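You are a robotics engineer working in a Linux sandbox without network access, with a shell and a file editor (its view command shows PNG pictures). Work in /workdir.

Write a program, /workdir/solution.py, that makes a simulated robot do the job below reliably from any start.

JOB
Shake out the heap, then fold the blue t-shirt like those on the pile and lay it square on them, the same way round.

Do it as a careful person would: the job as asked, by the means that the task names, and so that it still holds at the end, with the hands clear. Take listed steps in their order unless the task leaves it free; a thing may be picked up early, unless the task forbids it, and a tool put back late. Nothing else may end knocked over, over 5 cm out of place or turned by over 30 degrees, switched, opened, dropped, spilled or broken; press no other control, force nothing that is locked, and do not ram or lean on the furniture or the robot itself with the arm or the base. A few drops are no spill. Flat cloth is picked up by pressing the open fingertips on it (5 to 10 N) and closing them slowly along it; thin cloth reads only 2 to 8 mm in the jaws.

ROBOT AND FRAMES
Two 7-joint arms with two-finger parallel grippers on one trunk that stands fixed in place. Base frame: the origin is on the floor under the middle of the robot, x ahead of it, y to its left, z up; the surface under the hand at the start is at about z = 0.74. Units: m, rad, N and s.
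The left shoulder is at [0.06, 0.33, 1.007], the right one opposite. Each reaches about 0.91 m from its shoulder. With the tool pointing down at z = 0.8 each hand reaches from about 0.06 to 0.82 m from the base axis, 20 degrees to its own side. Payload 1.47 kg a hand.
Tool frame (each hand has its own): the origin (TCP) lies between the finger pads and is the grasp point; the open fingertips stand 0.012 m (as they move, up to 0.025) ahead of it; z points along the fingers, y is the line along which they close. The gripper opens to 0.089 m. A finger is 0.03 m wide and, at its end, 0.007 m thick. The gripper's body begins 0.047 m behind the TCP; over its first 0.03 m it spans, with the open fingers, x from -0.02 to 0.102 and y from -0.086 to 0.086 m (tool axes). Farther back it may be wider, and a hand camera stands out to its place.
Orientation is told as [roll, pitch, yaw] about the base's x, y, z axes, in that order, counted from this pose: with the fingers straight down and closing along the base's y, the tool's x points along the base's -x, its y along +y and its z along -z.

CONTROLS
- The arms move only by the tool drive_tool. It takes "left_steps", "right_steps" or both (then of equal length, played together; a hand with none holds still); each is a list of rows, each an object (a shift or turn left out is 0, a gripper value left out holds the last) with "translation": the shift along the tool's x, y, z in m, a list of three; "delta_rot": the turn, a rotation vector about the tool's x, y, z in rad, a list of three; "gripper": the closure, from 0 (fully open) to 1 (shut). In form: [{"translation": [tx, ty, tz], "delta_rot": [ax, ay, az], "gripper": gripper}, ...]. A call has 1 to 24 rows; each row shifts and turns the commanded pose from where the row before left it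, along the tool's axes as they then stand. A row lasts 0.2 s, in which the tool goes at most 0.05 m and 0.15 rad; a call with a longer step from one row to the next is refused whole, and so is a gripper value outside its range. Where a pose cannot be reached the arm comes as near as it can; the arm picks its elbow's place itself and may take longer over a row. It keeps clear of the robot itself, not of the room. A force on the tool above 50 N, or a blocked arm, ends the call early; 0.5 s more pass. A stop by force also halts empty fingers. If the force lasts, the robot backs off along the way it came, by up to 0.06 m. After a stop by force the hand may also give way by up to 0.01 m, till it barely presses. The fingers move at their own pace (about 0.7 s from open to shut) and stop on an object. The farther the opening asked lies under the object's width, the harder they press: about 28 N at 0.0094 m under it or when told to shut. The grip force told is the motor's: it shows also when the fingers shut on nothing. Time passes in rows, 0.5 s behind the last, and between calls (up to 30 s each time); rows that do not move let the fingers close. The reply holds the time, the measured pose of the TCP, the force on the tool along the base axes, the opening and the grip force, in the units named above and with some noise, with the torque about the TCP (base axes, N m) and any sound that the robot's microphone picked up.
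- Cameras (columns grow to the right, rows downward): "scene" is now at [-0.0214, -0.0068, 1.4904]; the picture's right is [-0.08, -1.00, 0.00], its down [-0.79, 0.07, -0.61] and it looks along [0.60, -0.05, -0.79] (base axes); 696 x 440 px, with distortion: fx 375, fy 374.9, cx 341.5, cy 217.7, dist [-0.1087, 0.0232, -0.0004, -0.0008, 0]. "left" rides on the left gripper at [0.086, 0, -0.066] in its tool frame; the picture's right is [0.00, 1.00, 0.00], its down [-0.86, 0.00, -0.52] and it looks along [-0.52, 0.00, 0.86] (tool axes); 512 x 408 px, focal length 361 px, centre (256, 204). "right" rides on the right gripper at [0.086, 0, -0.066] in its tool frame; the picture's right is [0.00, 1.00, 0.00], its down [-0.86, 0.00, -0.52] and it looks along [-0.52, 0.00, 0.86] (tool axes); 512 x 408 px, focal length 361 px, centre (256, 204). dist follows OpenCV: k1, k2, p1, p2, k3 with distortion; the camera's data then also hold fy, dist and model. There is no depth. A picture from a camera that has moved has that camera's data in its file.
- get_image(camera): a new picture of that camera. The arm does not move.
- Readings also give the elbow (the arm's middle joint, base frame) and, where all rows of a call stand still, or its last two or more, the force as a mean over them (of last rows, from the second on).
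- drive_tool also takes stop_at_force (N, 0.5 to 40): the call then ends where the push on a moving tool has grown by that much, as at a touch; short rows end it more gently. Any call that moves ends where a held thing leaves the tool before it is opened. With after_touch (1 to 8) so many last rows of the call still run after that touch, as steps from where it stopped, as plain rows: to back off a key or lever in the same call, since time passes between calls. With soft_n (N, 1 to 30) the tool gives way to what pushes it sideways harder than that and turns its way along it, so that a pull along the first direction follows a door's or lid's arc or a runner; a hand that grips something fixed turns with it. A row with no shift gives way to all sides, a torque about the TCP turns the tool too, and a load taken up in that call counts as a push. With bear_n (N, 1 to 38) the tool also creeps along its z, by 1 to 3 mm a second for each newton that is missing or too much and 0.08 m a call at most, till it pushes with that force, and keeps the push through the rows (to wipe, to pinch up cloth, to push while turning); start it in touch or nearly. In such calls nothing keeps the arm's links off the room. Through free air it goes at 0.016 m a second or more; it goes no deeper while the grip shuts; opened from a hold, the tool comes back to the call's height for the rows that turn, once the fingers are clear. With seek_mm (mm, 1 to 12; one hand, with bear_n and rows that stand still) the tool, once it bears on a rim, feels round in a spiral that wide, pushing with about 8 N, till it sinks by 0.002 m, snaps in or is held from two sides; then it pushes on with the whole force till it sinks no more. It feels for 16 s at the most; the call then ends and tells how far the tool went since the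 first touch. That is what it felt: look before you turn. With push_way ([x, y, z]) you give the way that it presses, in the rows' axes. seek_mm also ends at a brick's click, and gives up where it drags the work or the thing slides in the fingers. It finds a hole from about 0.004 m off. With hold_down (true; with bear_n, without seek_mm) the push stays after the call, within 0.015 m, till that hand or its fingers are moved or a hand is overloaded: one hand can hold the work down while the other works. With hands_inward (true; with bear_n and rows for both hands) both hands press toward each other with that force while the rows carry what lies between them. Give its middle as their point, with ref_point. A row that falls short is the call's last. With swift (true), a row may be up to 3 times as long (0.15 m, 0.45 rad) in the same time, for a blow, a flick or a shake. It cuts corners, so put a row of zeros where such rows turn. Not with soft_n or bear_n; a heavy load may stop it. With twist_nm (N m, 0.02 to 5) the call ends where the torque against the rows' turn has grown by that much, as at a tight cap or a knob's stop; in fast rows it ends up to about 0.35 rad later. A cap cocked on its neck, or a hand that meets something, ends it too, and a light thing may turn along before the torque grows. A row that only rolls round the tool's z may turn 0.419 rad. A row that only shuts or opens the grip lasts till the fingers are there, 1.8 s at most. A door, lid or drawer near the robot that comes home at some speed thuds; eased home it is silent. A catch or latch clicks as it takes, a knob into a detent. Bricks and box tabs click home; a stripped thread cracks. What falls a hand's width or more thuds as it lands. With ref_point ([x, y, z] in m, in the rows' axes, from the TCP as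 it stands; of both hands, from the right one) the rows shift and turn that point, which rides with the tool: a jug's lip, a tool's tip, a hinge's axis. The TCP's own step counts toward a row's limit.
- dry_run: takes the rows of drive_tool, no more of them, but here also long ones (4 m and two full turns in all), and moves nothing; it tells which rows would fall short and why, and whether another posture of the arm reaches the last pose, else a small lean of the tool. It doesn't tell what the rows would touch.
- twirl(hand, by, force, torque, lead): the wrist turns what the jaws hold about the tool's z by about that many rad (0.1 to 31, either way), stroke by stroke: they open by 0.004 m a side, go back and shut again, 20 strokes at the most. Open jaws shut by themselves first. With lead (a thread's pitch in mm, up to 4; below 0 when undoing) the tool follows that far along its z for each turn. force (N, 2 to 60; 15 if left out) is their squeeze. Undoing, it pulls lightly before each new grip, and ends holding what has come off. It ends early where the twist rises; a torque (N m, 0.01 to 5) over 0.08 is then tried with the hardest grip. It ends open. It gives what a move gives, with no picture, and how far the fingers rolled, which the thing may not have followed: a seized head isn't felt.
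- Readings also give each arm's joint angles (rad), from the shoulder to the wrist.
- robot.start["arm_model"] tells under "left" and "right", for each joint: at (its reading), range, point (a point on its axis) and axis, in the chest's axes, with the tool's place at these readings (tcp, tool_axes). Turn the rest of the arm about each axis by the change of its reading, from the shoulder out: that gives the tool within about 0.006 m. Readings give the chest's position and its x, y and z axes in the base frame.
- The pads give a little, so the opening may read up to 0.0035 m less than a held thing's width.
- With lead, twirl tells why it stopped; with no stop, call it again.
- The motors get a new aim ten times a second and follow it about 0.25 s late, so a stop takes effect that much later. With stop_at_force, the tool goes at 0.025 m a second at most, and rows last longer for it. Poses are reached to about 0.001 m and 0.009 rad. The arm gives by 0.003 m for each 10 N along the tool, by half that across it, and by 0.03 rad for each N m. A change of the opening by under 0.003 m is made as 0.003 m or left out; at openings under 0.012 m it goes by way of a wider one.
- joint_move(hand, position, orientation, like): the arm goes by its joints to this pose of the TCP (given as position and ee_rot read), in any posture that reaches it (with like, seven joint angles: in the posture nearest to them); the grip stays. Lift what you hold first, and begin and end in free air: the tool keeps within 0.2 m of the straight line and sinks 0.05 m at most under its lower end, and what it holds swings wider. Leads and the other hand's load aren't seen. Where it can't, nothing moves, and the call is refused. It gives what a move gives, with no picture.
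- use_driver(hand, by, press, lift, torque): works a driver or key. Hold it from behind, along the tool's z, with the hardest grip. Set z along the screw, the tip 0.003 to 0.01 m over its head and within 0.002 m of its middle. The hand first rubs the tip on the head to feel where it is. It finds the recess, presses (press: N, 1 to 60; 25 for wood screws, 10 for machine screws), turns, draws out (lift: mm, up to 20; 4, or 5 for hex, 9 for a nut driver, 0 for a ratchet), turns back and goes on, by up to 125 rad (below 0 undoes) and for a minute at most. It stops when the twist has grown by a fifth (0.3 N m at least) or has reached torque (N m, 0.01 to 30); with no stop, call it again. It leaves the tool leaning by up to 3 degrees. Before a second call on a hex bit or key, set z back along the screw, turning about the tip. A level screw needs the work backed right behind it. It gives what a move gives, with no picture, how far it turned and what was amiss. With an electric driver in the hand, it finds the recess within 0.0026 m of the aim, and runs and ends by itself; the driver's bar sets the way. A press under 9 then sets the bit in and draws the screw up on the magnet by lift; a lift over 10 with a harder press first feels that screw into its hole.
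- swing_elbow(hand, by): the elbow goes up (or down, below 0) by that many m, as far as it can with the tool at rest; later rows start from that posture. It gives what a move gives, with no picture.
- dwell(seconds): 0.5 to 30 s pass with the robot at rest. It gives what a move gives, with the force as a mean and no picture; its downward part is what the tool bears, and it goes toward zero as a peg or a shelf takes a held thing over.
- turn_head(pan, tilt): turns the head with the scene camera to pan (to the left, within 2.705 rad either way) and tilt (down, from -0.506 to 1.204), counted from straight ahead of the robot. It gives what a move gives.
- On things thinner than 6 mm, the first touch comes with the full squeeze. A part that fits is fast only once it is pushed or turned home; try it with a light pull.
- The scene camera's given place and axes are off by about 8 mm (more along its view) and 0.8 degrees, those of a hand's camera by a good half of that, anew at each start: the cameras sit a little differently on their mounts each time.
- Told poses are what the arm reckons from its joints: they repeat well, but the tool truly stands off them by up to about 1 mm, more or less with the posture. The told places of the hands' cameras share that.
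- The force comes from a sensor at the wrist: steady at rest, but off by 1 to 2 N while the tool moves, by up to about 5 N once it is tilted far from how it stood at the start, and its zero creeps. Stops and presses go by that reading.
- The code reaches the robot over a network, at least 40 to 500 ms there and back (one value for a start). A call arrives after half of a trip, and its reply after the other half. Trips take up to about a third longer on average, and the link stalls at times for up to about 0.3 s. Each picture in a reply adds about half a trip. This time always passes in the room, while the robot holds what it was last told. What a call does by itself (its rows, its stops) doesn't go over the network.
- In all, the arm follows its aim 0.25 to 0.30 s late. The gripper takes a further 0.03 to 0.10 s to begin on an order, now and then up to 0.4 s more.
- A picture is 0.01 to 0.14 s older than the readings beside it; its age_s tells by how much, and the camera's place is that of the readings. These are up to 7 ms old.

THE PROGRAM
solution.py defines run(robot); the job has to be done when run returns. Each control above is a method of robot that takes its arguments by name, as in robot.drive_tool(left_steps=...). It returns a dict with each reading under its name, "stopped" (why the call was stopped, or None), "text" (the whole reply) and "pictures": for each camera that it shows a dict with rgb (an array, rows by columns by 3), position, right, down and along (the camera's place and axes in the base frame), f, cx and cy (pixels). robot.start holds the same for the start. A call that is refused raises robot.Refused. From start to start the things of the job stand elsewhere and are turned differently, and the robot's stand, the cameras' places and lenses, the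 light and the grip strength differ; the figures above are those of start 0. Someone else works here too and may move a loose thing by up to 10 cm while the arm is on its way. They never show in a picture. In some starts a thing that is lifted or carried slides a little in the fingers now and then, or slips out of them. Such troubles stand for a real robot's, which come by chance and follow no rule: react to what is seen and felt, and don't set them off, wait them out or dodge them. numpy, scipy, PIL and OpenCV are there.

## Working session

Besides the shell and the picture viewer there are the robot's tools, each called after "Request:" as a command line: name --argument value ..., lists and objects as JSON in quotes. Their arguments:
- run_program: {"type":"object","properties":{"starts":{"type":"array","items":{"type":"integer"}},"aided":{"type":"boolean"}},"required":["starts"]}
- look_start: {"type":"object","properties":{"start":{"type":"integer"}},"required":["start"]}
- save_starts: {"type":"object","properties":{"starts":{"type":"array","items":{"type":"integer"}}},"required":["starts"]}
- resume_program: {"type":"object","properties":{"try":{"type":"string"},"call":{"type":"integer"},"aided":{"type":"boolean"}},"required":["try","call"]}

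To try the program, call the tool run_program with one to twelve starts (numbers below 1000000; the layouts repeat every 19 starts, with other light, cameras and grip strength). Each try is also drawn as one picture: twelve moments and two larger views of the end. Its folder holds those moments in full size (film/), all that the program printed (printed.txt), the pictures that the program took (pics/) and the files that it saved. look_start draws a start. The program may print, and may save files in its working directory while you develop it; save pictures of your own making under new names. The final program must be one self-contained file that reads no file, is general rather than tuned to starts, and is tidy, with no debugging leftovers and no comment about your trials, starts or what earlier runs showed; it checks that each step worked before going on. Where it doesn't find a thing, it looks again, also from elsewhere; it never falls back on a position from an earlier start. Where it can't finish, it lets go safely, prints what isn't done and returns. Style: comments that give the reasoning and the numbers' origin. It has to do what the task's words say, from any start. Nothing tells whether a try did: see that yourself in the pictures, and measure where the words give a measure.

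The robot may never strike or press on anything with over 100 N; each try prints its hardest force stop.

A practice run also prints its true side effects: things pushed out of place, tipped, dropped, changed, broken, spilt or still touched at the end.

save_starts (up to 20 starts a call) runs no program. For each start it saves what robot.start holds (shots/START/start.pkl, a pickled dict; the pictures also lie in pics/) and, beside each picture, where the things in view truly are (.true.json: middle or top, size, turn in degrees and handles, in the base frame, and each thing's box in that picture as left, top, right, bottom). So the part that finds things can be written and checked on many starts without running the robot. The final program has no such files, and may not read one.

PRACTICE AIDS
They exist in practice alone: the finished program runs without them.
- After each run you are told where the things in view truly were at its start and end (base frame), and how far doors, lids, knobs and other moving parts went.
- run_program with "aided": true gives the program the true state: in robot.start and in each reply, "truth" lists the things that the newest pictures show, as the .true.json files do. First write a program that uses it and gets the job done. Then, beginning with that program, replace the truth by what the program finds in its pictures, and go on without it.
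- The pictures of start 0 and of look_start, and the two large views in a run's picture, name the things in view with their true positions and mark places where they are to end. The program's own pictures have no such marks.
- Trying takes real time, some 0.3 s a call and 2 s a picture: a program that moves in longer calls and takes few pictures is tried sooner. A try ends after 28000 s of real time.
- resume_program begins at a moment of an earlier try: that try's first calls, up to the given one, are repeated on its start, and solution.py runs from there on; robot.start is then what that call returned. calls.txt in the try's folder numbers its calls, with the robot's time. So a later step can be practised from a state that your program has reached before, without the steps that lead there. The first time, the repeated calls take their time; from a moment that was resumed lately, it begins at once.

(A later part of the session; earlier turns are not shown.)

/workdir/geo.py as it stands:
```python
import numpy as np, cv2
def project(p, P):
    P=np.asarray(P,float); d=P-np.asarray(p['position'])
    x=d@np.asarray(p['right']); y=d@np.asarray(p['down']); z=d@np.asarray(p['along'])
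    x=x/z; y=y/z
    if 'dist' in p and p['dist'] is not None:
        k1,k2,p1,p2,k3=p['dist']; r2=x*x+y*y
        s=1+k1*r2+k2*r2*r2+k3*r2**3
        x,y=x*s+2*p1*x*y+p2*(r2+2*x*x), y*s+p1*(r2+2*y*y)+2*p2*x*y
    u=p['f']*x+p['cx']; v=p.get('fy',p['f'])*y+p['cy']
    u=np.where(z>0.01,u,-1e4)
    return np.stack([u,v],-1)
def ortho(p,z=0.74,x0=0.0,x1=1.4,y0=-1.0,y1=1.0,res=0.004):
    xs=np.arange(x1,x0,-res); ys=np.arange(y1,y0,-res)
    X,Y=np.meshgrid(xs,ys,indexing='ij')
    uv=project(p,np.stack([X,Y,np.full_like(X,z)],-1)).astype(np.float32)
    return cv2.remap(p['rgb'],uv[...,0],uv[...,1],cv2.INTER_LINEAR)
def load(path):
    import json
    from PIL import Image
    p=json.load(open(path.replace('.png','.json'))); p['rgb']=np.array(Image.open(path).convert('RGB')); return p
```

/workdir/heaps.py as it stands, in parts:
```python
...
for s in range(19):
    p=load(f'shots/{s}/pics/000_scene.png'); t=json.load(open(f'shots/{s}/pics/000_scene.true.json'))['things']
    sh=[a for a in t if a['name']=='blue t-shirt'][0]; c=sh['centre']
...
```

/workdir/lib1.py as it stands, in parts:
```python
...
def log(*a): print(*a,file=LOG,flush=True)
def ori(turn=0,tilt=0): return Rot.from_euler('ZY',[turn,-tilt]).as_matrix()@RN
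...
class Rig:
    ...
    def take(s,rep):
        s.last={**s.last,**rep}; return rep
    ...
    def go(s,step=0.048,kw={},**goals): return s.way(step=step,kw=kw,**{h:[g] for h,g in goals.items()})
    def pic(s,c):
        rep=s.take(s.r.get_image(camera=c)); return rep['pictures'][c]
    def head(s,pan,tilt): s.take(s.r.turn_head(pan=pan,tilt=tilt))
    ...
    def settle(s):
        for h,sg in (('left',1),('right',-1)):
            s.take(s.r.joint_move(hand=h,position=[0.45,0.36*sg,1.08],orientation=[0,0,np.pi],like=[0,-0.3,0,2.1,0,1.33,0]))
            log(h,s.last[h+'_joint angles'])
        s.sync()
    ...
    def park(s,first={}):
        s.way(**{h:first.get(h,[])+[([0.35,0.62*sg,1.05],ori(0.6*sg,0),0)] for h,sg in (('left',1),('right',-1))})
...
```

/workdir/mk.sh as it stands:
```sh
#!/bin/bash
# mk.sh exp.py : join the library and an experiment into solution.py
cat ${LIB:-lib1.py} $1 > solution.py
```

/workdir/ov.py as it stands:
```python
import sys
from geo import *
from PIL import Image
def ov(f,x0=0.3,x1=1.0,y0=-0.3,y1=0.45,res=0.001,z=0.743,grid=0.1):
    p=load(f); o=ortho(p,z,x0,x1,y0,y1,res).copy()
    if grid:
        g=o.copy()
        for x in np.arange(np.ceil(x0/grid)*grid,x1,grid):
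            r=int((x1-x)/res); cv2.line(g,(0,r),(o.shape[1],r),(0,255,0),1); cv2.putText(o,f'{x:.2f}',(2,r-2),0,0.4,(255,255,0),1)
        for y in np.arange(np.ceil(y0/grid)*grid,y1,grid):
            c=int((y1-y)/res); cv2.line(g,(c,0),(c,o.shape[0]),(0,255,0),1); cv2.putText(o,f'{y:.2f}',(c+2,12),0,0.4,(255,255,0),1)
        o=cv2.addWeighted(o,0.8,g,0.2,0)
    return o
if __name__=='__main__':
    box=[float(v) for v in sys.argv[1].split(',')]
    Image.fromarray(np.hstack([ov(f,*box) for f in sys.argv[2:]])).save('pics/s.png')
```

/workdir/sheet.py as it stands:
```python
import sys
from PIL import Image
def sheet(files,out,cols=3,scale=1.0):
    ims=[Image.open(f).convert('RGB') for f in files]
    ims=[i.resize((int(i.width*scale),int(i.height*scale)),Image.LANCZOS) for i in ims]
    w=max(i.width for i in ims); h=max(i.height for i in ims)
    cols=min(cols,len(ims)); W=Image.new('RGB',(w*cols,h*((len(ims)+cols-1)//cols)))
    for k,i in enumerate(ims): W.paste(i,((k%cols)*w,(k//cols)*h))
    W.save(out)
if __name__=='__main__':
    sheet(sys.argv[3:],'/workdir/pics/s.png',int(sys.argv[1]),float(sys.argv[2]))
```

View /workdir/pics/s.png

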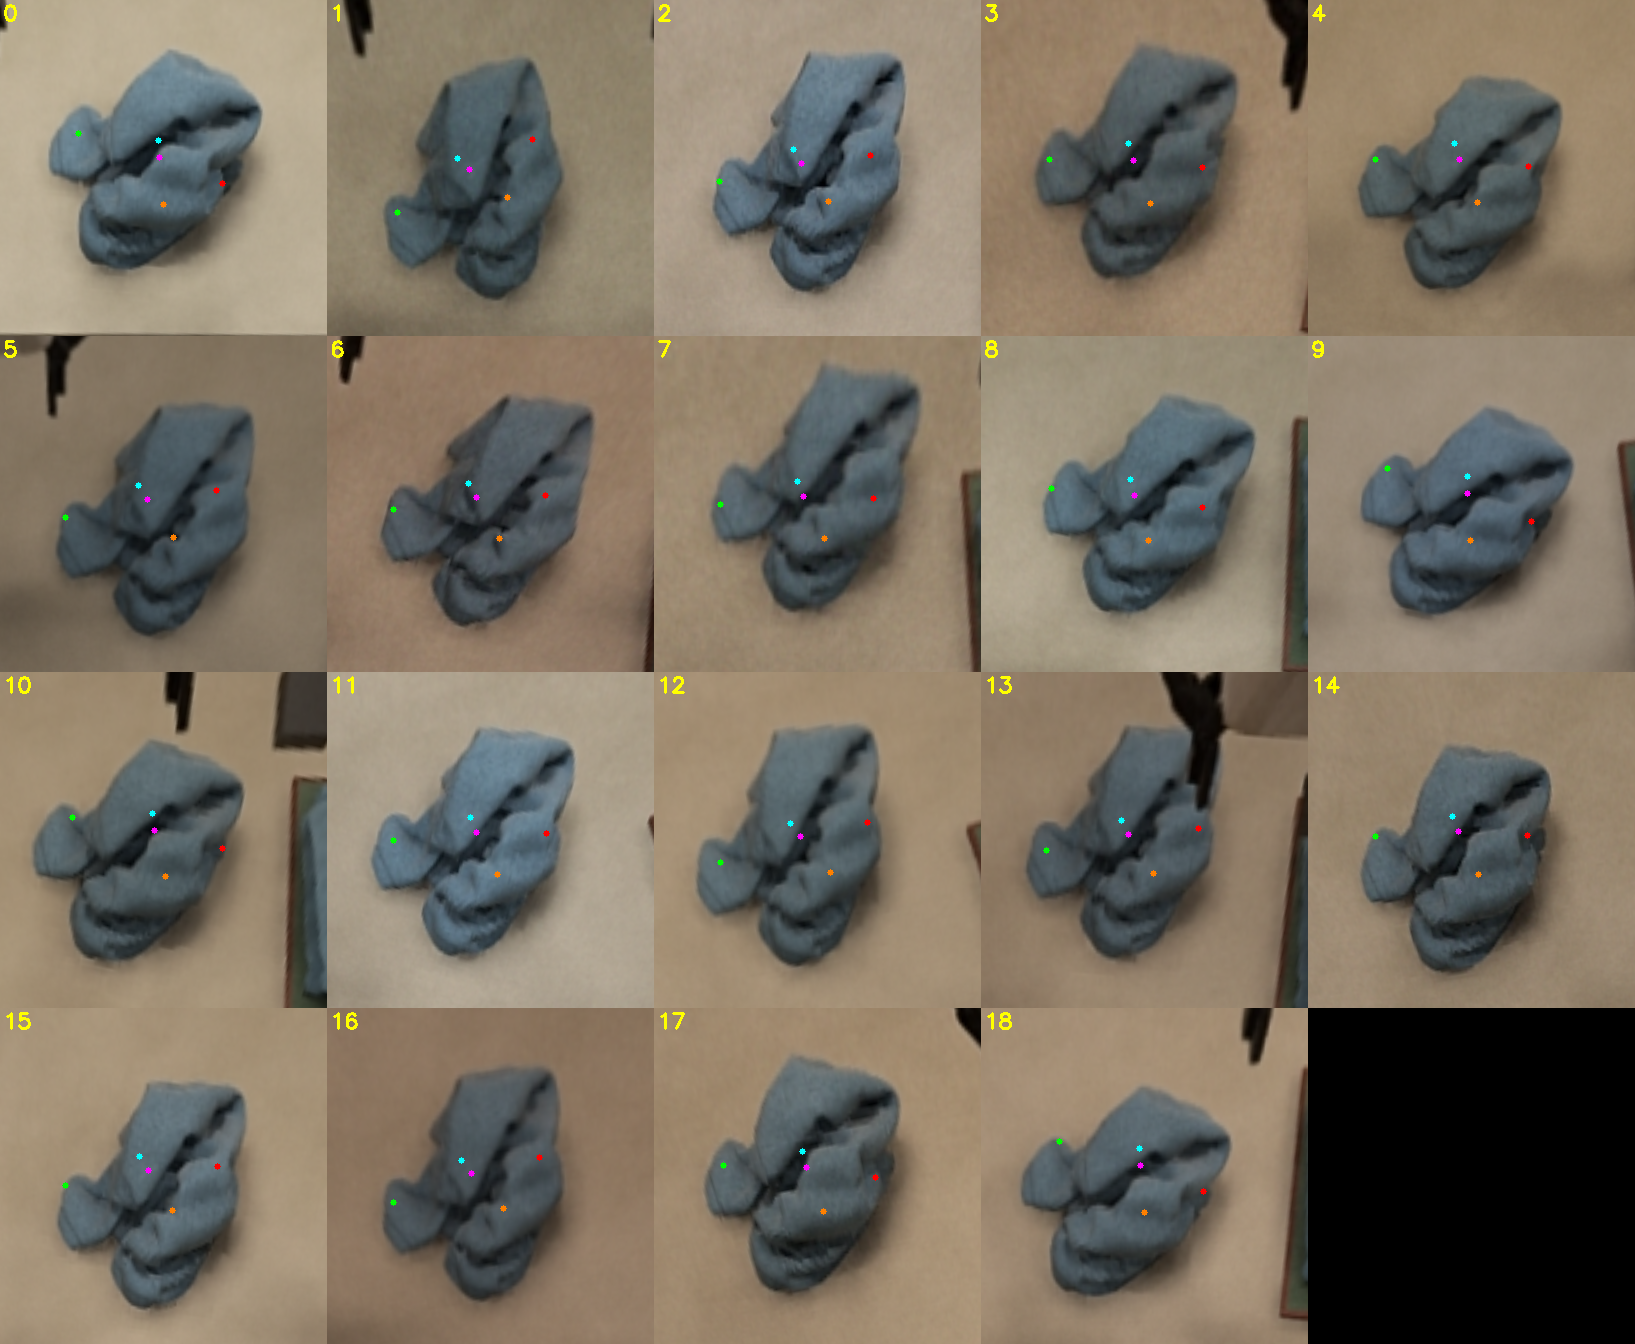

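```bash
cd /workdir; cat e2.py; echo; cat e3.py; ls runs/004_start0/pics runs/006_start0/pics runs/007_start0/pics runs/008_start0/pics runs/010_start0/pics; python3 sheet.py 3 0.8 runs/004_start0/pics/*scene.png runs/005_start0/pics/*scene.png runs/006_start0/pics/*scene.png runs/007_start0/pics/*scene.png runs/010_start0/pics/*scene.png runs/011_start0/pics/*scene.png; for r in 004 005 006 007 010 011; do cat runs/${r}_start0/printed.txt | grep TRUTH; done
```

```text
def run(robot):
    print('wall',time.time())
    g=Rig(robot)
    T=[t for t in robot.start['truth'] if t['name']=='blue t-shirt'][0]
    c=np.array(T['centre']); variant=0 if abs(c[1]+0.007)<0.003 else 1
    if variant==0:
        p=np.array(T['own_corners'][2]); 
        g.move(left=([p[0],p[1]-0.005,0.85],ori(0,0,0),0.45),right=([0.45,-0.45,1.1],ori()))
        g.move(left=([p[0],p[1]-0.005,0.765],ori()))
        g.move(left=([p[0],p[1]-0.005,0.745],ori()),step=0.005,kw=dict(stop_at_force=5))
        q=g.pose['left']
        g.play({'left':[(q[0],q[1],x) for x in (0.6,0.75,0.9,1.0,1.0)]},bear_n=6)
        g.pic('left')
    else:
        p=np.array(T['neck'])
        g.move(left=([p[0],p[1],0.88],ori(0,0,0),0.6),right=([0.45,-0.45,1.1],ori()))
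        g.move(left=([p[0],p[1],p[2]+0.0],ori()),step=0.03)
        g.move(left=(None,None,1.0))
        g.pic('left')
    g.move(left=([0.56,0.1,1.45],ori(0,-1.2,0)))
    g.take(robot.turn_head(pan=0.15,tilt=0.5))
    g.pic('scene'); g.show()
    q=g.pose['left']
    g.play({'left':[(q[0]+[0,0,dz],q[1],None) for dz in (-0.12,-0.12,0,0,-0.12,-0.12,0,0)]},swift=True)
    t=time.time(); g.take(robot.dwell(seconds=1.5)); print('dwell',time.time()-t,g.last['left_contact_force'])
    t=time.time(); g.pic('scene'); g.show(); print('pic',time.time()-t)
    t=time.time(); g.take(robot.dwell(seconds=1.5)); print('dwell',time.time()-t,g.last['left_contact_force'])
    g.pic('scene'); g.show();
    print('wall',time.time())

def run(robot):
    g=Rig(robot)
    g.way(left=[([0.55,-0.03,1.28],ori(0,-0.9,0)),([0.55,0.45,0.79],ori(0,0,0))],right=[(None,),(None,)])
    g.take(robot.turn_head(pan=0.2,tilt=0.95))
    g.pic('scene'); g.show()
    p=np.array(g.truth()['own_corners'][3])
    g.move(right=([p[0]-0.05,p[1],1.0],ori(0,0,0),0.0))
    g.pic('right')
runs/004_start0/pics:
000_left.json
000_left.png
000_right.json
000_right.png
000_scene.json
000_scene.png
006_left.json
006_left.png
010_scene.json
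010_scene.png
013_scene.json
013_scene.png
015_scene.json
015_scene.png

runs/006_start0/pics:
025_right.json
025_right.png
028_right.json
028_right.png
030_right.json
030_right.png
034_scene.json
034_scene.png
036_scene.json
036_scene.png

runs/007_start0/pics:
037_scene.json
037_scene.png
043_scene.json
043_scene.png

runs/008_start0/pics:
045_scene.json
045_scene.png
051_scene.json
051_scene.png
057_scene.json
057_scene.png

runs/010_start0/pics:
046_scene.json
046_scene.png
060_scene.json
060_scene.png
   TRUTH {'name': 'blue t-shirt', 'centre': [0.579, 0.097, 1.152], 'corners': [[0.505, 0.143, 1.021], [0.535, 0.02, 0.97], [0.678, 0.075, 0.999], [0.619, 0.15, 1.082]], 'top_z': 1.46, 'own_corners': [[0.561, 0.096, 0.896], [0.619, 0.149, 1.071], [0.591, 0.101, 1.442], [0.655, 0.084, 0.949]], 'lies_open': 0.09, 'neck': [0.574, 0.06, 1.197]}
   TRUTH {'name': 'blue t-shirt', 'centre': [0.576, 0.099, 1.151], 'corners': [[0.498, 0.136, 1.021], [0.536, 0.027, 0.964], [0.663, 0.071, 0.994], [0.609, 0.154, 1.082]], 'top_z': 1.459, 'own_corners': [[0.563, 0.105, 0.891], [0.609, 0.153, 1.07], [0.592, 0.101, 1.442], [0.642, 0.085, 0.944]], 'lies_open': 0.09, 'neck': [0.567, 0.057, 1.197]}
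   TRUTH {'name': 'blue t-shirt', 'centre': [0.576, 0.1, 1.151], 'corners': [[0.499, 0.139, 1.021], [0.536, 0.031, 0.964], [0.663, 0.071, 0.994], [0.611, 0.155, 1.082]], 'top_z': 1.46, 'own_corners': [[0.564, 0.108, 0.891], [0.611, 0.154, 1.07], [0.592, 0.101, 1.442], [0.642, 0.086, 0.944]], 'lies_open': 0.09, 'neck': [0.567, 0.058, 1.196]}
   TRUTH {'name': 'blue t-shirt', 'centre': [0.528, 0.211, 0.757], 'corners': [[0.515, 0.453, 0.767], [0.509, -0.019, 0.766], [0.626, 0.049, 0.751], [0.574, 0.448, 0.769]], 'top_z': 0.788, 'own_corners': [[0.508, 0.037, 0.741], [0.519, 0.192, 0.742], [0.558, 0.451, 0.76], [0.634, 0.061, 0.742]], 'lies_open': 0.32, 'neck': [0.541, 0.288, 0.743]}
   TRUTH {'name': 'blue t-shirt', 'centre': [0.593, 0.203, 1.105], 'corners': [[0.582, -0.016, 1.19], [0.621, -0.012, 1.244], [0.633, 0.396, 1.254], [0.591, 0.414, 1.233]], 'top_z': 1.27, 'own_corners': [[0.589, 0.044, 0.875], [0.593, 0.37, 0.896], [0.624, 0.401, 1.253], [0.628, -0.001, 1.253]], 'lies_open': 0.23, 'neck': [0.651, 0.2, 1.124]}
   TRUTH {'name': 'blue t-shirt', 'centre': [0.594, 0.204, 1.13], 'corners': [[0.587, 0.445, 1.236], [0.587, -0.044, 1.217], [0.62, -0.046, 1.246], [0.63, 0.435, 1.254]], 'top_z': 1.269, 'own_corners': [[0.587, 0.046, 0.894], [0.592, 0.367, 0.909], [0.625, 0.436, 1.252], [0.627, -0.036, 1.256]], 'lies_open': 0.18, 'neck': [0.638, 0.199, 1.168]}
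   TRUTH {'name': 'blue t-shirt', 'centre': [0.473, 0.2, 0.745], 'corners': [[0.355, 0.439, 0.739], [0.361, -0.042, 0.744], [0.704, 0.035, 0.745], [0.686, 0.371, 0.743]], 'top_z': 0.769, 'own_corners': [[0.704, 0.035, 0.745], [0.677, 0.365, 0.742], [0.396, 0.445, 0.743], [0.404, -0.05, 0.753]], 'lies_open': 0.71, 'neck': [0.465, 0.194, 0.746]}
```

View /workdir/pics/s.png

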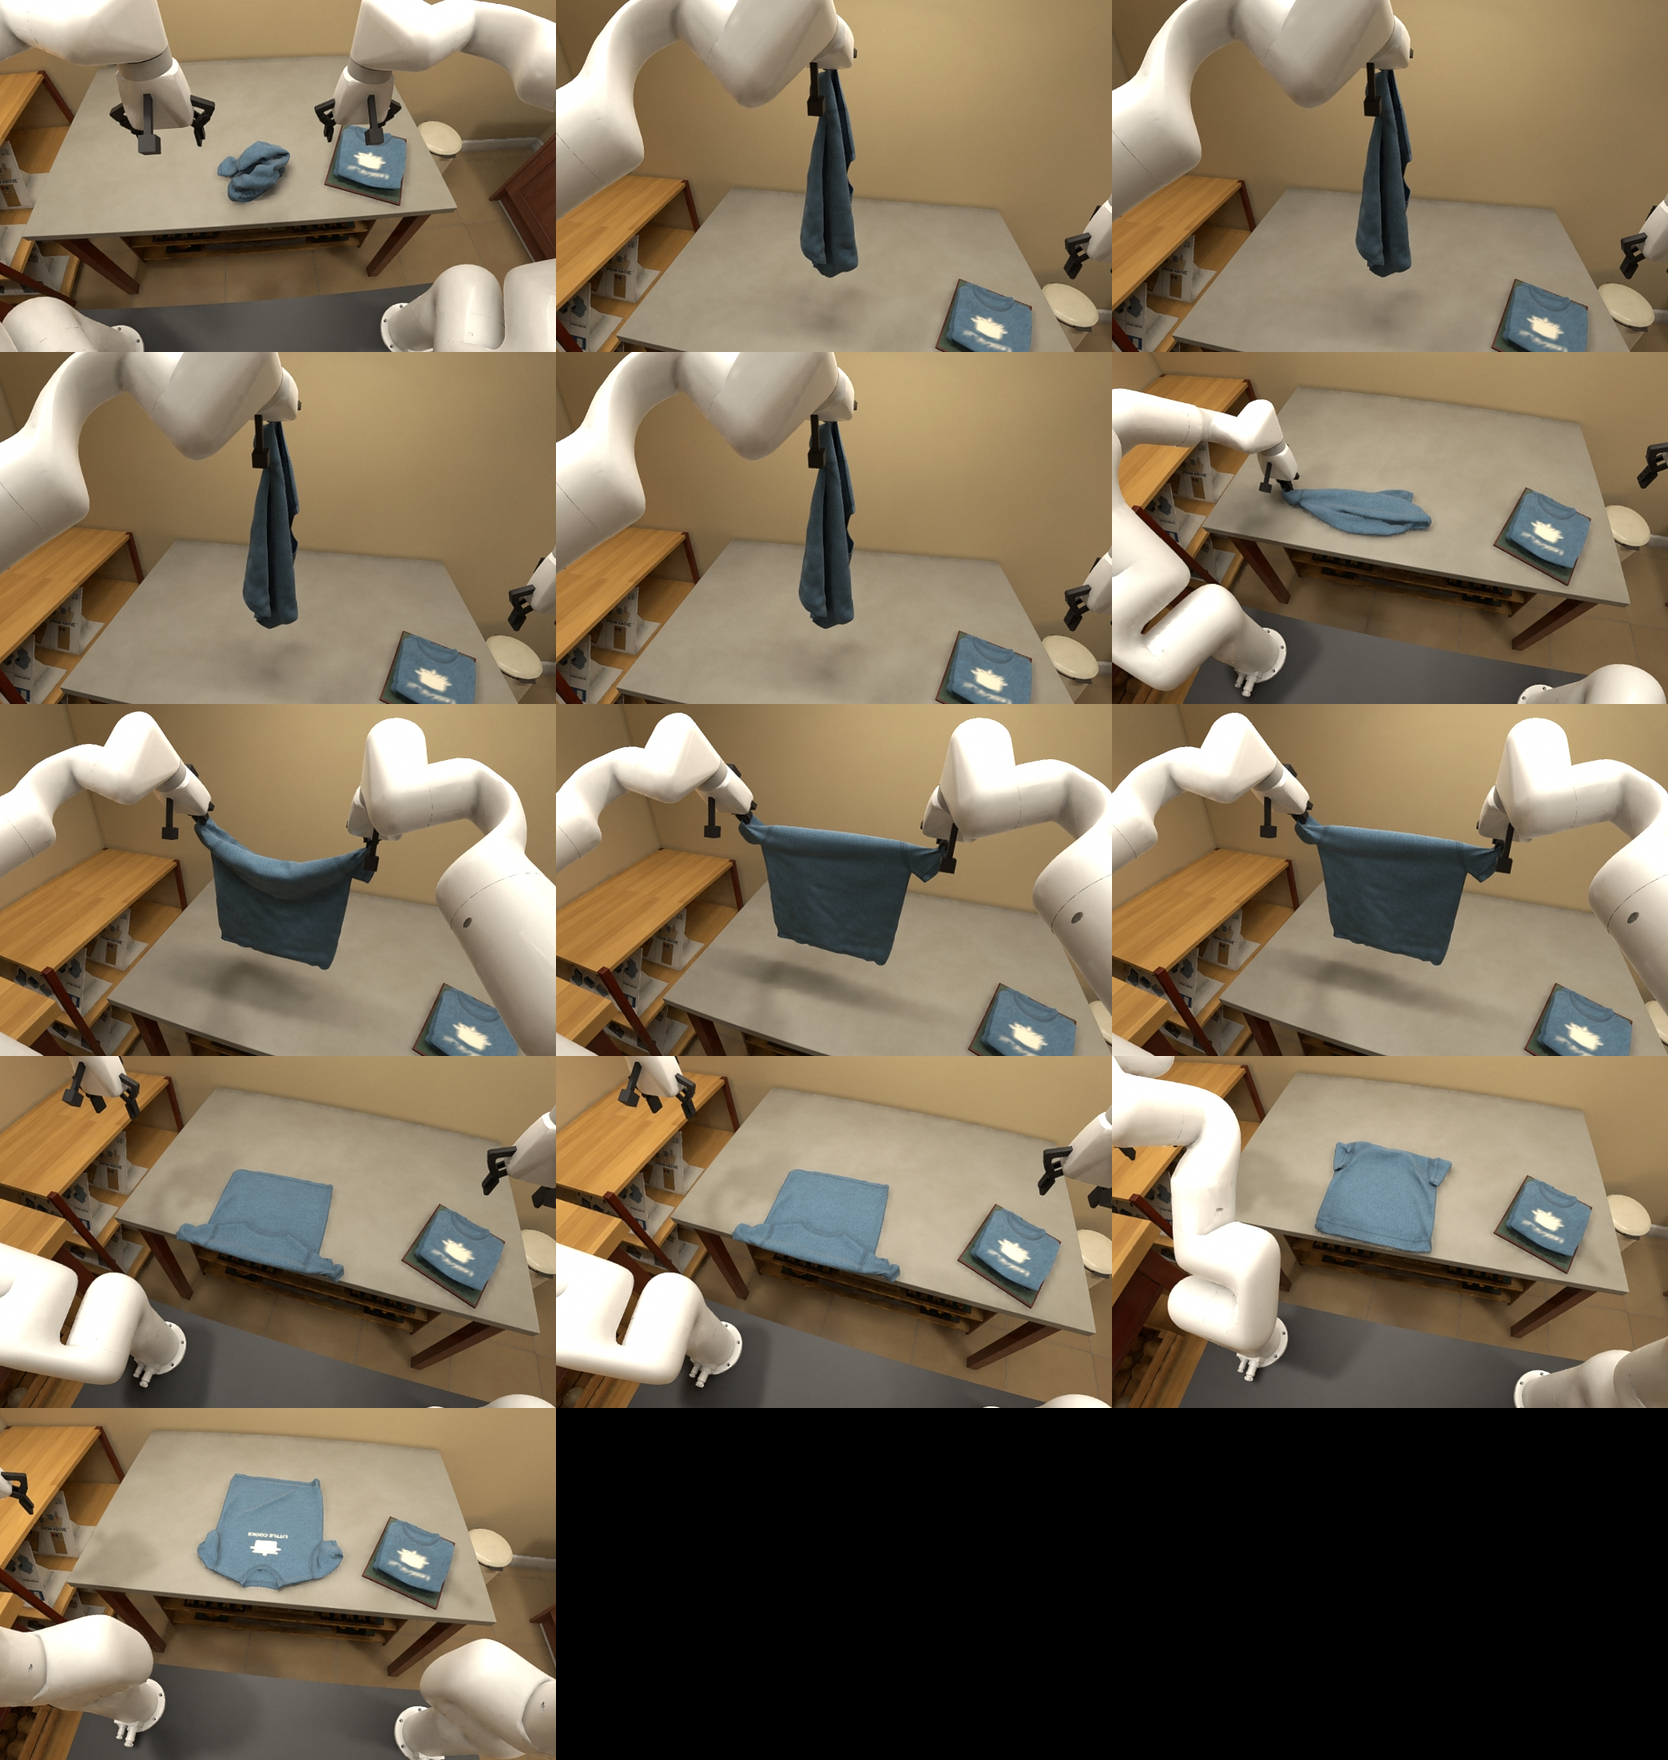

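```bash
cd /workdir; cat > e22.py <<'E'
def run(robot):
    g=Rig(robot); g.settle(); g.head(0.0,1.0)
    g.park(); g.pic('scene')
    def P(h,tip,turn,t): 
        R=ori(turn,t); return (np.array(tip)-0.025*R[:,2],R,1.0)
    g.go(left=P('left',(0.42,0.25,0.90),-1.2,0.8),right=P('right',(0.42,-0.25,0.90),1.2,0.8)); g.pic('scene')
    g.go(left=P('left',(0.72,0.25,0.90),-1.2,0.8),right=P('right',(0.72,-0.25,0.90),1.2,0.8)); g.pic('scene')
    g.go(left=P('left',(0.65,0.25,0.90),0,0),right=P('right',(0.65,-0.25,0.90),0,0)); g.pic('scene')
    g.go(left=P('left',(0.45,0.25,0.90),0,-0.3),right=P('right',(0.45,-0.25,0.90),0,-0.3)); g.pic('scene')
    g.go(left=P('left',(0.45,0.3,0.77),0,0))
    g.go(left=P('left',(0.45,0.3,0.72),0,0),kw=dict(stop_at_force=4))
    log(g.last['text'])
    g.take(robot.dwell(seconds=0.5)); log(g.last['text'])
    g.go(left=P('left',(0.45,0.3,0.8),0,0))
E
./mk.sh e22.py
```

```text
(no output)
```

Request:
run_program --starts '[0,7]'

```text
start 0: the program ran to its end; ended at 29 s after 17 calls; force stops 0; side effects: none; picture: runs/024_start0/film.png
truly, at the start (base frame, m): blue t-shirt middle [0.54, -0.007, 0.775], its own corners (two of the hem, then the upper outer ends) [[0.538, -0.072, 0.741], [0.515, -0.007, 0.741], [0.593, 0.087, 0.741], [0.585, -0.001, 0.741]], the middle of its top edge [0.567, -0.002, 0.816], 17% lying open; folded blue t-shirt middle [0.559, -0.37, 0.78], turned -113.0 degrees; folded blue t-shirt middle [0.57, -0.367, 0.759], turned -115.0 degrees; shirt board middle [0.566, -0.37, 0.744], turned -114.0 degrees
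truly, at the end (base frame, m): blue t-shirt middle [0.54, -0.007, 0.775], its own corners (two of the hem, then the upper outer ends) [[0.538, -0.072, 0.741], [0.515, -0.007, 0.741], [0.593, 0.087, 0.741], [0.585, -0.001, 0.741]], the middle of its top edge [0.567, -0.002, 0.816], 17% lying open; folded blue t-shirt middle [0.559, -0.37, 0.78], turned -113.0 degrees; folded blue t-shirt middle [0.57, -0.367, 0.759], turned -115.0 degrees; shirt board middle [0.566, -0.37, 0.744], turned -114.0 degrees

start 7: the program ran to its end; ended at 31 s after 17 calls; force stops 0; side effects: none; picture: runs/024_start7/film.png
truly, at the start (base frame, m): blue t-shirt middle [0.651, -0.083, 0.775], its own corners (two of the hem, then the upper outer ends) [[0.672, -0.144, 0.741], [0.628, -0.091, 0.741], [0.666, 0.024, 0.741], [0.691, -0.061, 0.741]], the middle of its top edge [0.674, -0.068, 0.816], 17% lying open; folded blue t-shirt middle [0.544, -0.357, 0.78], turned -85.0 degrees; folded blue t-shirt middle [0.556, -0.349, 0.759], turned -88.0 degrees; shirt board middle [0.549, -0.354, 0.744], turned -87.0 degrees
truly, at the end (base frame, m): blue t-shirt middle [0.651, -0.083, 0.775], its own corners (two of the hem, then the upper outer ends) [[0.672, -0.144, 0.741], [0.628, -0.091, 0.741], [0.666, 0.024, 0.741], [0.691, -0.061, 0.741]], the middle of its top edge [0.674, -0.068, 0.816], 17% lying open; folded blue t-shirt middle [0.544, -0.357, 0.78], turned -85.0 degrees; folded blue t-shirt middle [0.556, -0.349, 0.759], turned -88.0 degrees; shirt board middle [0.549, -0.354, 0.744], turned -87.0 degrees
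```

```bash
cd /workdir; tail -45 $(find runs/024_start7 -name log.txt); python3 sheet.py 3 0.8 $(ls runs/024_start0/pics/*scene.png | tail -5) $(ls runs/024_start7/pics/*scene.png | tail -4)
```

```text
clock: 28.5
left_position: [0.4498, 0.2997, 0.765]
left_ee_rot: [0.005, -0.002, -3.138]
left_contact_force: [-0.1, -0.1, 0.3]
left_wrist_torque: [0.04, 0.0, 0.0]
left_grip_width: 0.0
left_gripper_force: 22.3
left_joint angles: [1.496, 0.852, -1.374, 2.436, 1.169, 0.935, -0.73]
left_elbow: [0.1279, 0.1071, 1.1921]
right_position: [0.4572, -0.2498, 0.9243]
right_ee_rot: [-0.005, -0.299, 3.14]
right_contact_force: [0.2, 0.4, 0.3]
right_wrist_torque: [-0.04, 0.01, 0.01]
right_grip_width: 0.0
right_gripper_force: 22.9
right_joint angles: [1.499, 0.819, -1.651, 2.002, 0.723, 1.609, -0.431]
right_elbow: [0.127, -0.1232, 1.21]
left joints allow a turn about the tool's z of: [2.967, -3.84]
chest position: [-0.0, 0.0001, 1.0069]
chest axes: [[1.0, 0.0, 0.0], [0.0, 1.0, 0.0], [0.0, 0.0, 1.0]]
head pan, tilt: [0.0, 1.0]
stopped in row 2 (left hand): the force on the tool changed by as much as was asked; the commanded pose now lies on the row's line, as far along as the tool got
clock: 29.7
left_position: [0.4499, 0.2995, 0.765]
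left_ee_rot: [0.005, -0.002, -3.138]
left_contact_force: [0.0, -0.1, 0.3]
left_mean force: [-0.03, 0.02, 0.41]
left_wrist_torque: [0.05, -0.01, 0.0]
left_grip_width: 0.0
left_gripper_force: 22.2
left_joint angles: [1.496, 0.852, -1.374, 2.436, 1.169, 0.935, -0.728]
left_elbow: [0.1279, 0.1071, 1.1921]
right_position: [0.4572, -0.2499, 0.9243]
right_ee_rot: [-0.005, -0.297, 3.14]
right_contact_force: [0.3, 0.5, 0.4]
right_mean force: [0.22, 0.38, 0.3]
right_wrist_torque: [-0.06, 0.04, 0.01]
right_grip_width: 0.0
right_gripper_force: 23.6
right_joint angles: [1.499, 0.819, -1.651, 2.002, 0.723, 1.609, -0.431]
right_elbow: [0.127, -0.1232, 1.21]
chest position: [-0.0, 0.0001, 1.0069]
chest axes: [[1.0, 0.0, 0.0], [0.0, 1.0, 0.0], [0.0, 0.0, 1.0]]
head pan, tilt: [0.0, 1.0]
  t=30.8/49 l [0.4486, 0.2996, 0.8247] e [-1  0  0] F [-0.1, 0.1, -0.3] w 0.0
```

View /workdir/pics/s.png

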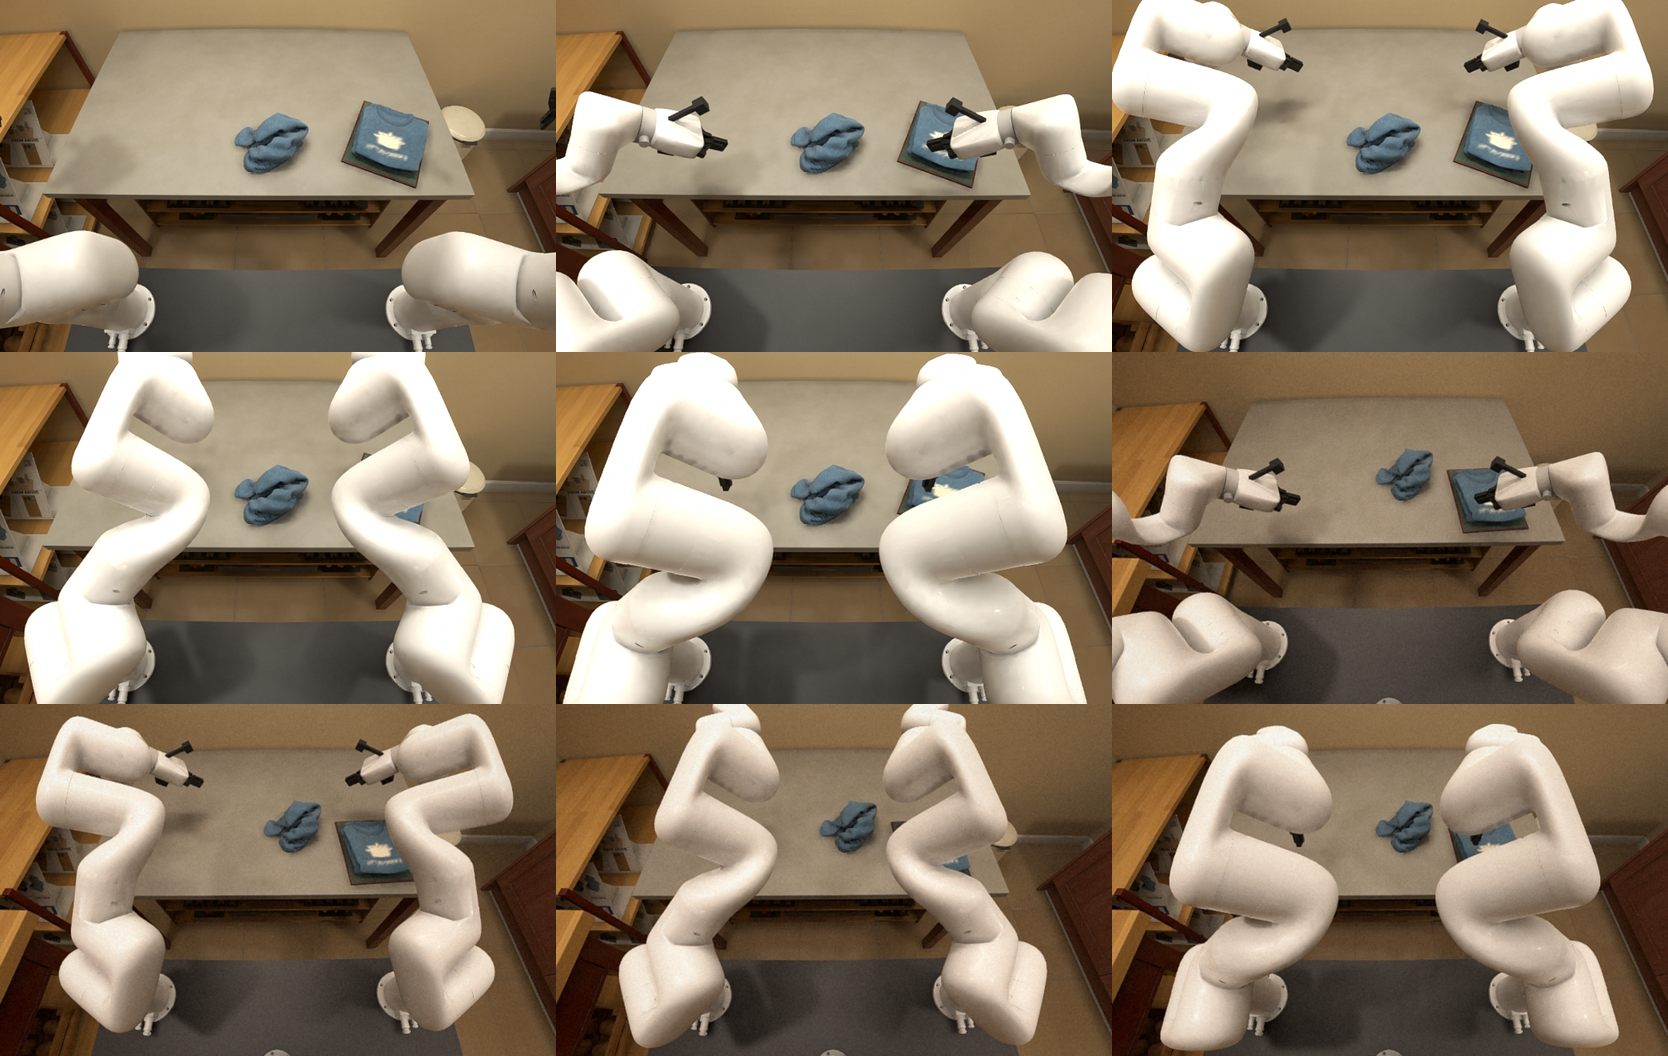

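```bash
cd /workdir; cat > t1.py <<'E'
from geo import *
import glob
from PIL import Image
from scipy.spatial.transform import Rotation as Rot
RN=np.diag([1.,-1.,-1.])
def ori(turn=0,tilt=0): return Rot.from_euler('ZY',[turn,-tilt]).as_matrix()@RN
T=[]
for s in (0,7):
    fs=sorted(glob.glob(f'runs/024_start{s}/pics/*scene.png'))[-4:-2]
    for f,x in zip(fs,(0.42,0.72)):
        p=load(f)
        for sg in (1,-1):
            R=ori(-1.2*sg,0.8); tip=np.array([x,0.25*sg,0.9])
            c=project(p,tip); u,v=np.round(c).astype(int)
            o=cv2.resize(p['rgb'][v-25:v+25,u-25:u+25],None,fx=8,fy=8,interpolation=cv2.INTER_NEAREST)
            Q=project(p,[tip+R@np.array([a*0.015,b*0.007,0]) for a,b in ((1,1),(1,-1),(-1,-1),(-1,1))])
            cv2.polylines(o,[np.round((Q-[u-25,v-25]+0.5)*8).astype(np.int32)],True,(255,0,0),1)
            T.append(o)
Image.fromarray(np.vstack([np.hstack(T[:4]),np.hstack(T[4:])])).save('pics/s.png')
E
python3 t1.py; cat runs/024_start0/pics/$(ls runs/024_start0/pics | grep scene.json | tail -1)
```

```text
{"position": [-0.0268, -0.0002, 1.484], "right": [-0.0017, -1.0, 0.0], "down": [-0.8415, 0.0015, -0.5403], "along": [0.5403, -0.0009, -0.8415], "f": 375.0, "cx": 341.5, "cy": 217.7, "fy": 374.9, "dist": [-0.1087, 0.0232, -0.0004, -0.0008, 0], "model": "radial", "age_s": 0.115}
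```

View /workdir/pics/s.png

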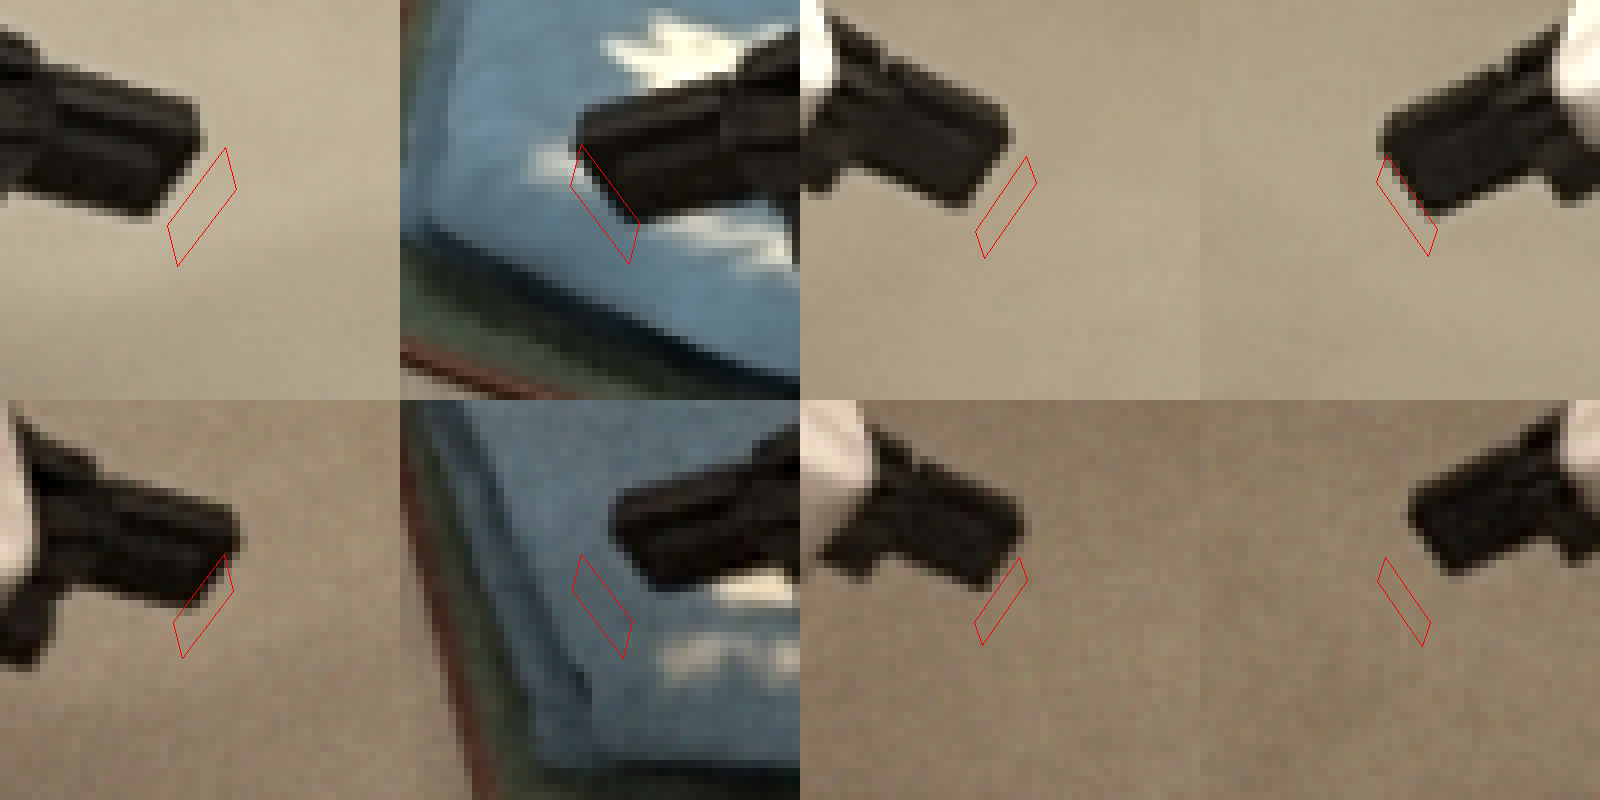

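```bash
cd /workdir; cat > t2.py <<'E'
from geo import *
from ov import ov
from PIL import Image
T=[]
for s in range(19):
    o=ov(f'shots/{s}/pics/000_scene.png',0.1,1.25,-0.95,1.05,0.005,0.74,0.2)[:230,:400].copy()
    cv2.putText(o,str(s),(180,225),0,0.7,(255,0,0),2); T.append(o)
T.append(T[0]*0)
Image.fromarray(np.vstack([np.hstack(T[i*4:i*4+4]) for i in range(5)])).save('pics/s.png')
E
python3 t2.py; grep -A3 -m3 'left \[' $(find runs/024_start7 -name log.txt) | head
```

```text
left [-0.068, -0.295, -0.009, 2.018, -0.003, 1.417, -0.077]
right [-0.066, -0.293, -0.009, 2.019, -0.005, 1.419, -0.075]
  t=10.8/13 l [0.3496, 0.6186, 1.0495] e [ 0 -1  0] F [0.0, -0.1, 0.1] w 0.0889
  t=10.8/13 r [0.3506, -0.6189, 1.0498] e [1 1 0] F [0.1, 0.2, 0.2] w 0.0889
```

View /workdir/pics/s.png

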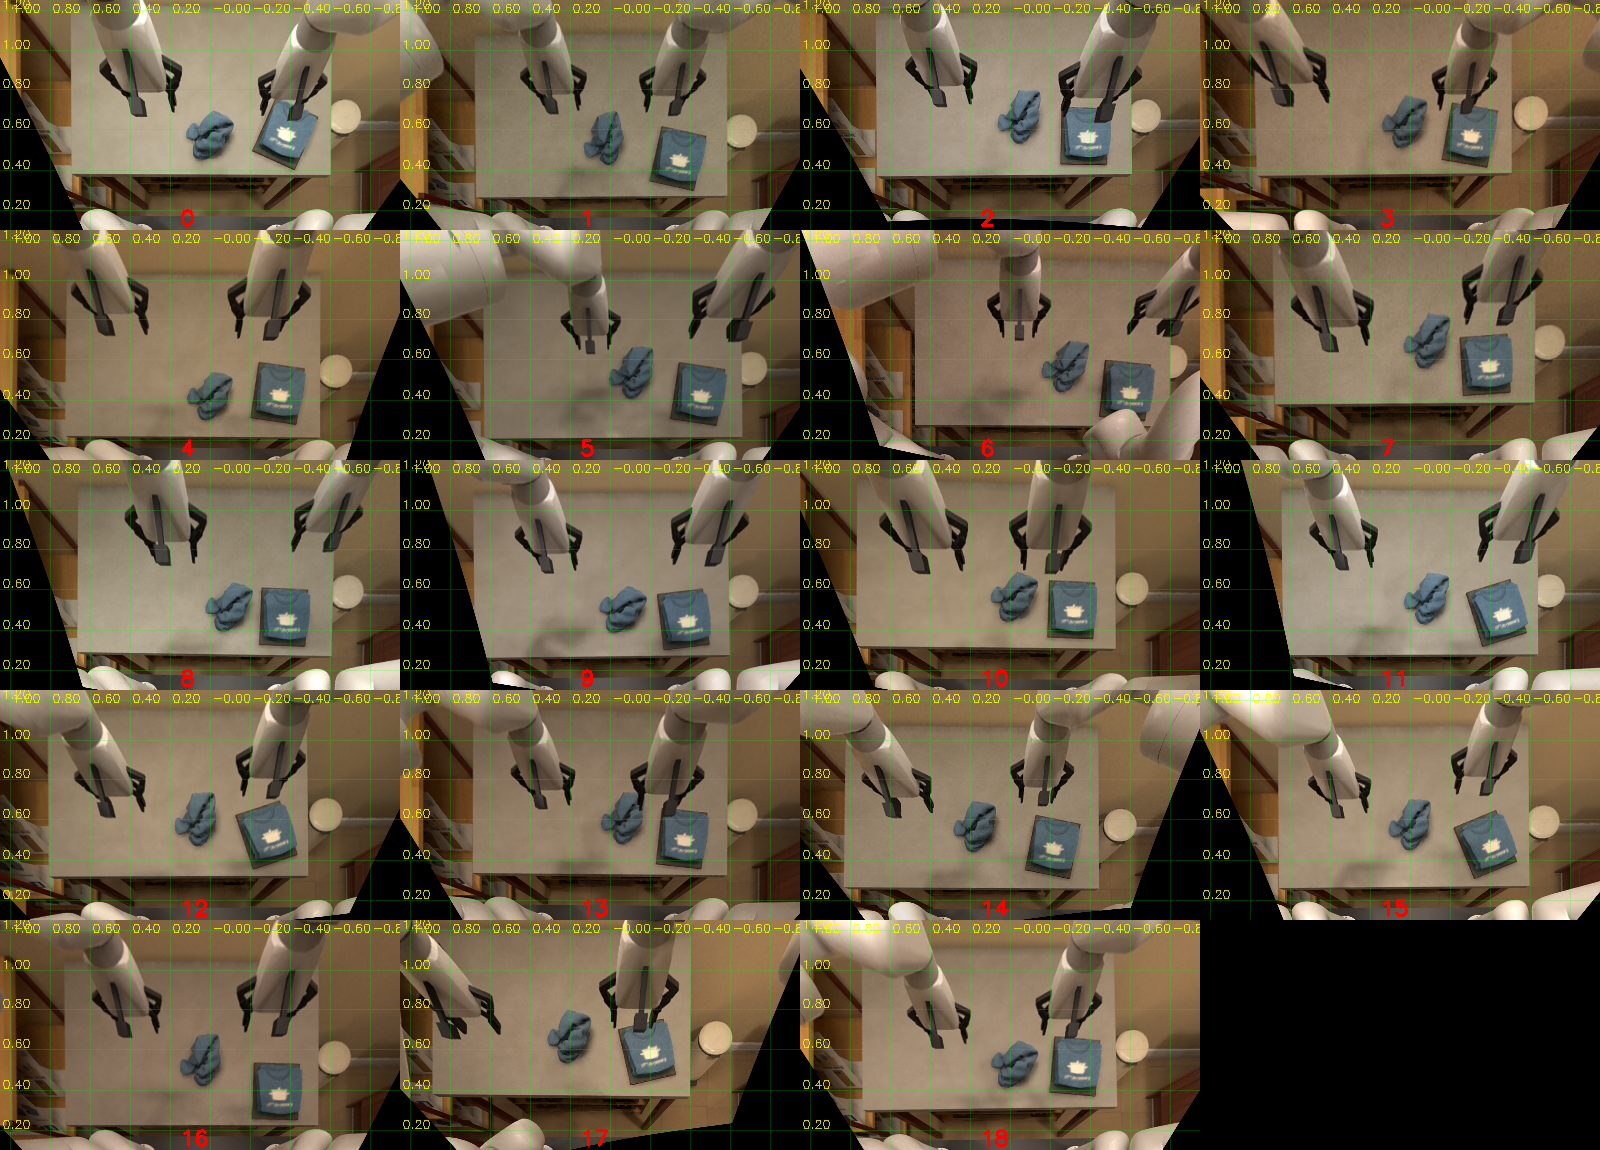

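```bash
cd /workdir; cat > t3.py <<'E'
import json,numpy as np,cv2
from geo import *
from PIL import Image
T=[]
for s in (1,4,5,7,8,9,10,11,12,14,15,16):
    p=load(f'shots/{s}/pics/000_scene.png'); t=json.load(open(f'shots/{s}/pics/000_scene.true.json'))['things']
    sh=[a for a in t if a['name']=='folded blue t-shirt'][0]; c=sh['centre']
    o=ortho(p,0.79,c[0]-0.2,c[0]+0.2,c[1]-0.2,c[1]+0.2,0.001).copy()[:400,:400]
    T.append(o); print(s,[(a['centre'],a['yaw']) for a in t[1:]])
Image.fromarray(np.vstack([np.hstack(T[i*4:i*4+4]) for i in range(3)])).save('pics/s.png')
E
python3 t3.py; cp pics/s.png pics/s1.png; python3 ov.py 0.35,0.95,-0.25,0.4,0.001 runs/011_start0/pics/063_scene.png $(ls runs/020_start0/pics/*scene.png | head -1)
```

```text
1 [([0.45, -0.347, 0.78], -102.0), ([0.46, -0.35, 0.759], -104.0), ([0.456, -0.346, 0.744], -103.0)]
4 [([0.431, -0.336, 0.78], -97.0), ([0.44, -0.339, 0.759], -99.0), ([0.436, -0.334, 0.744], -98.0)]
5 [([0.425, -0.427, 0.78], -98.0), ([0.434, -0.431, 0.759], -100.0), ([0.431, -0.425, 0.744], -99.0)]
7 [([0.544, -0.357, 0.78], -85.0), ([0.556, -0.349, 0.759], -88.0), ([0.549, -0.354, 0.744], -87.0)]
8 [([0.45, -0.354, 0.78], -90.0), ([0.459, -0.351, 0.759], -93.0), ([0.456, -0.351, 0.744], -91.0)]
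9 [([0.443, -0.368, 0.78], -82.0), ([0.455, -0.357, 0.759], -85.0), ([0.448, -0.364, 0.744], -84.0)]
10 [([0.503, -0.324, 0.78], -91.0), ([0.512, -0.321, 0.759], -93.0), ([0.509, -0.322, 0.744], -92.0)]
11 [([0.469, -0.439, 0.78], -72.0), ([0.478, -0.426, 0.759], -74.0), ([0.474, -0.435, 0.744], -73.0)]
12 [([0.514, -0.293, 0.78], -71.0), ([0.523, -0.281, 0.759], -73.0), ([0.519, -0.289, 0.744], -72.0)]
14 [([0.47, -0.216, 0.78], -100.0), ([0.479, -0.22, 0.759], -102.0), ([0.475, -0.214, 0.744], -101.0)]
15 [([0.474, -0.378, 0.78], -67.0), ([0.482, -0.368, 0.759], -70.0), ([0.478, -0.373, 0.744], -68.0)]
16 [([0.381, -0.335, 0.78], -90.0), ([0.39, -0.331, 0.759], -93.0), ([0.387, -0.332, 0.744], -91.0)]
```

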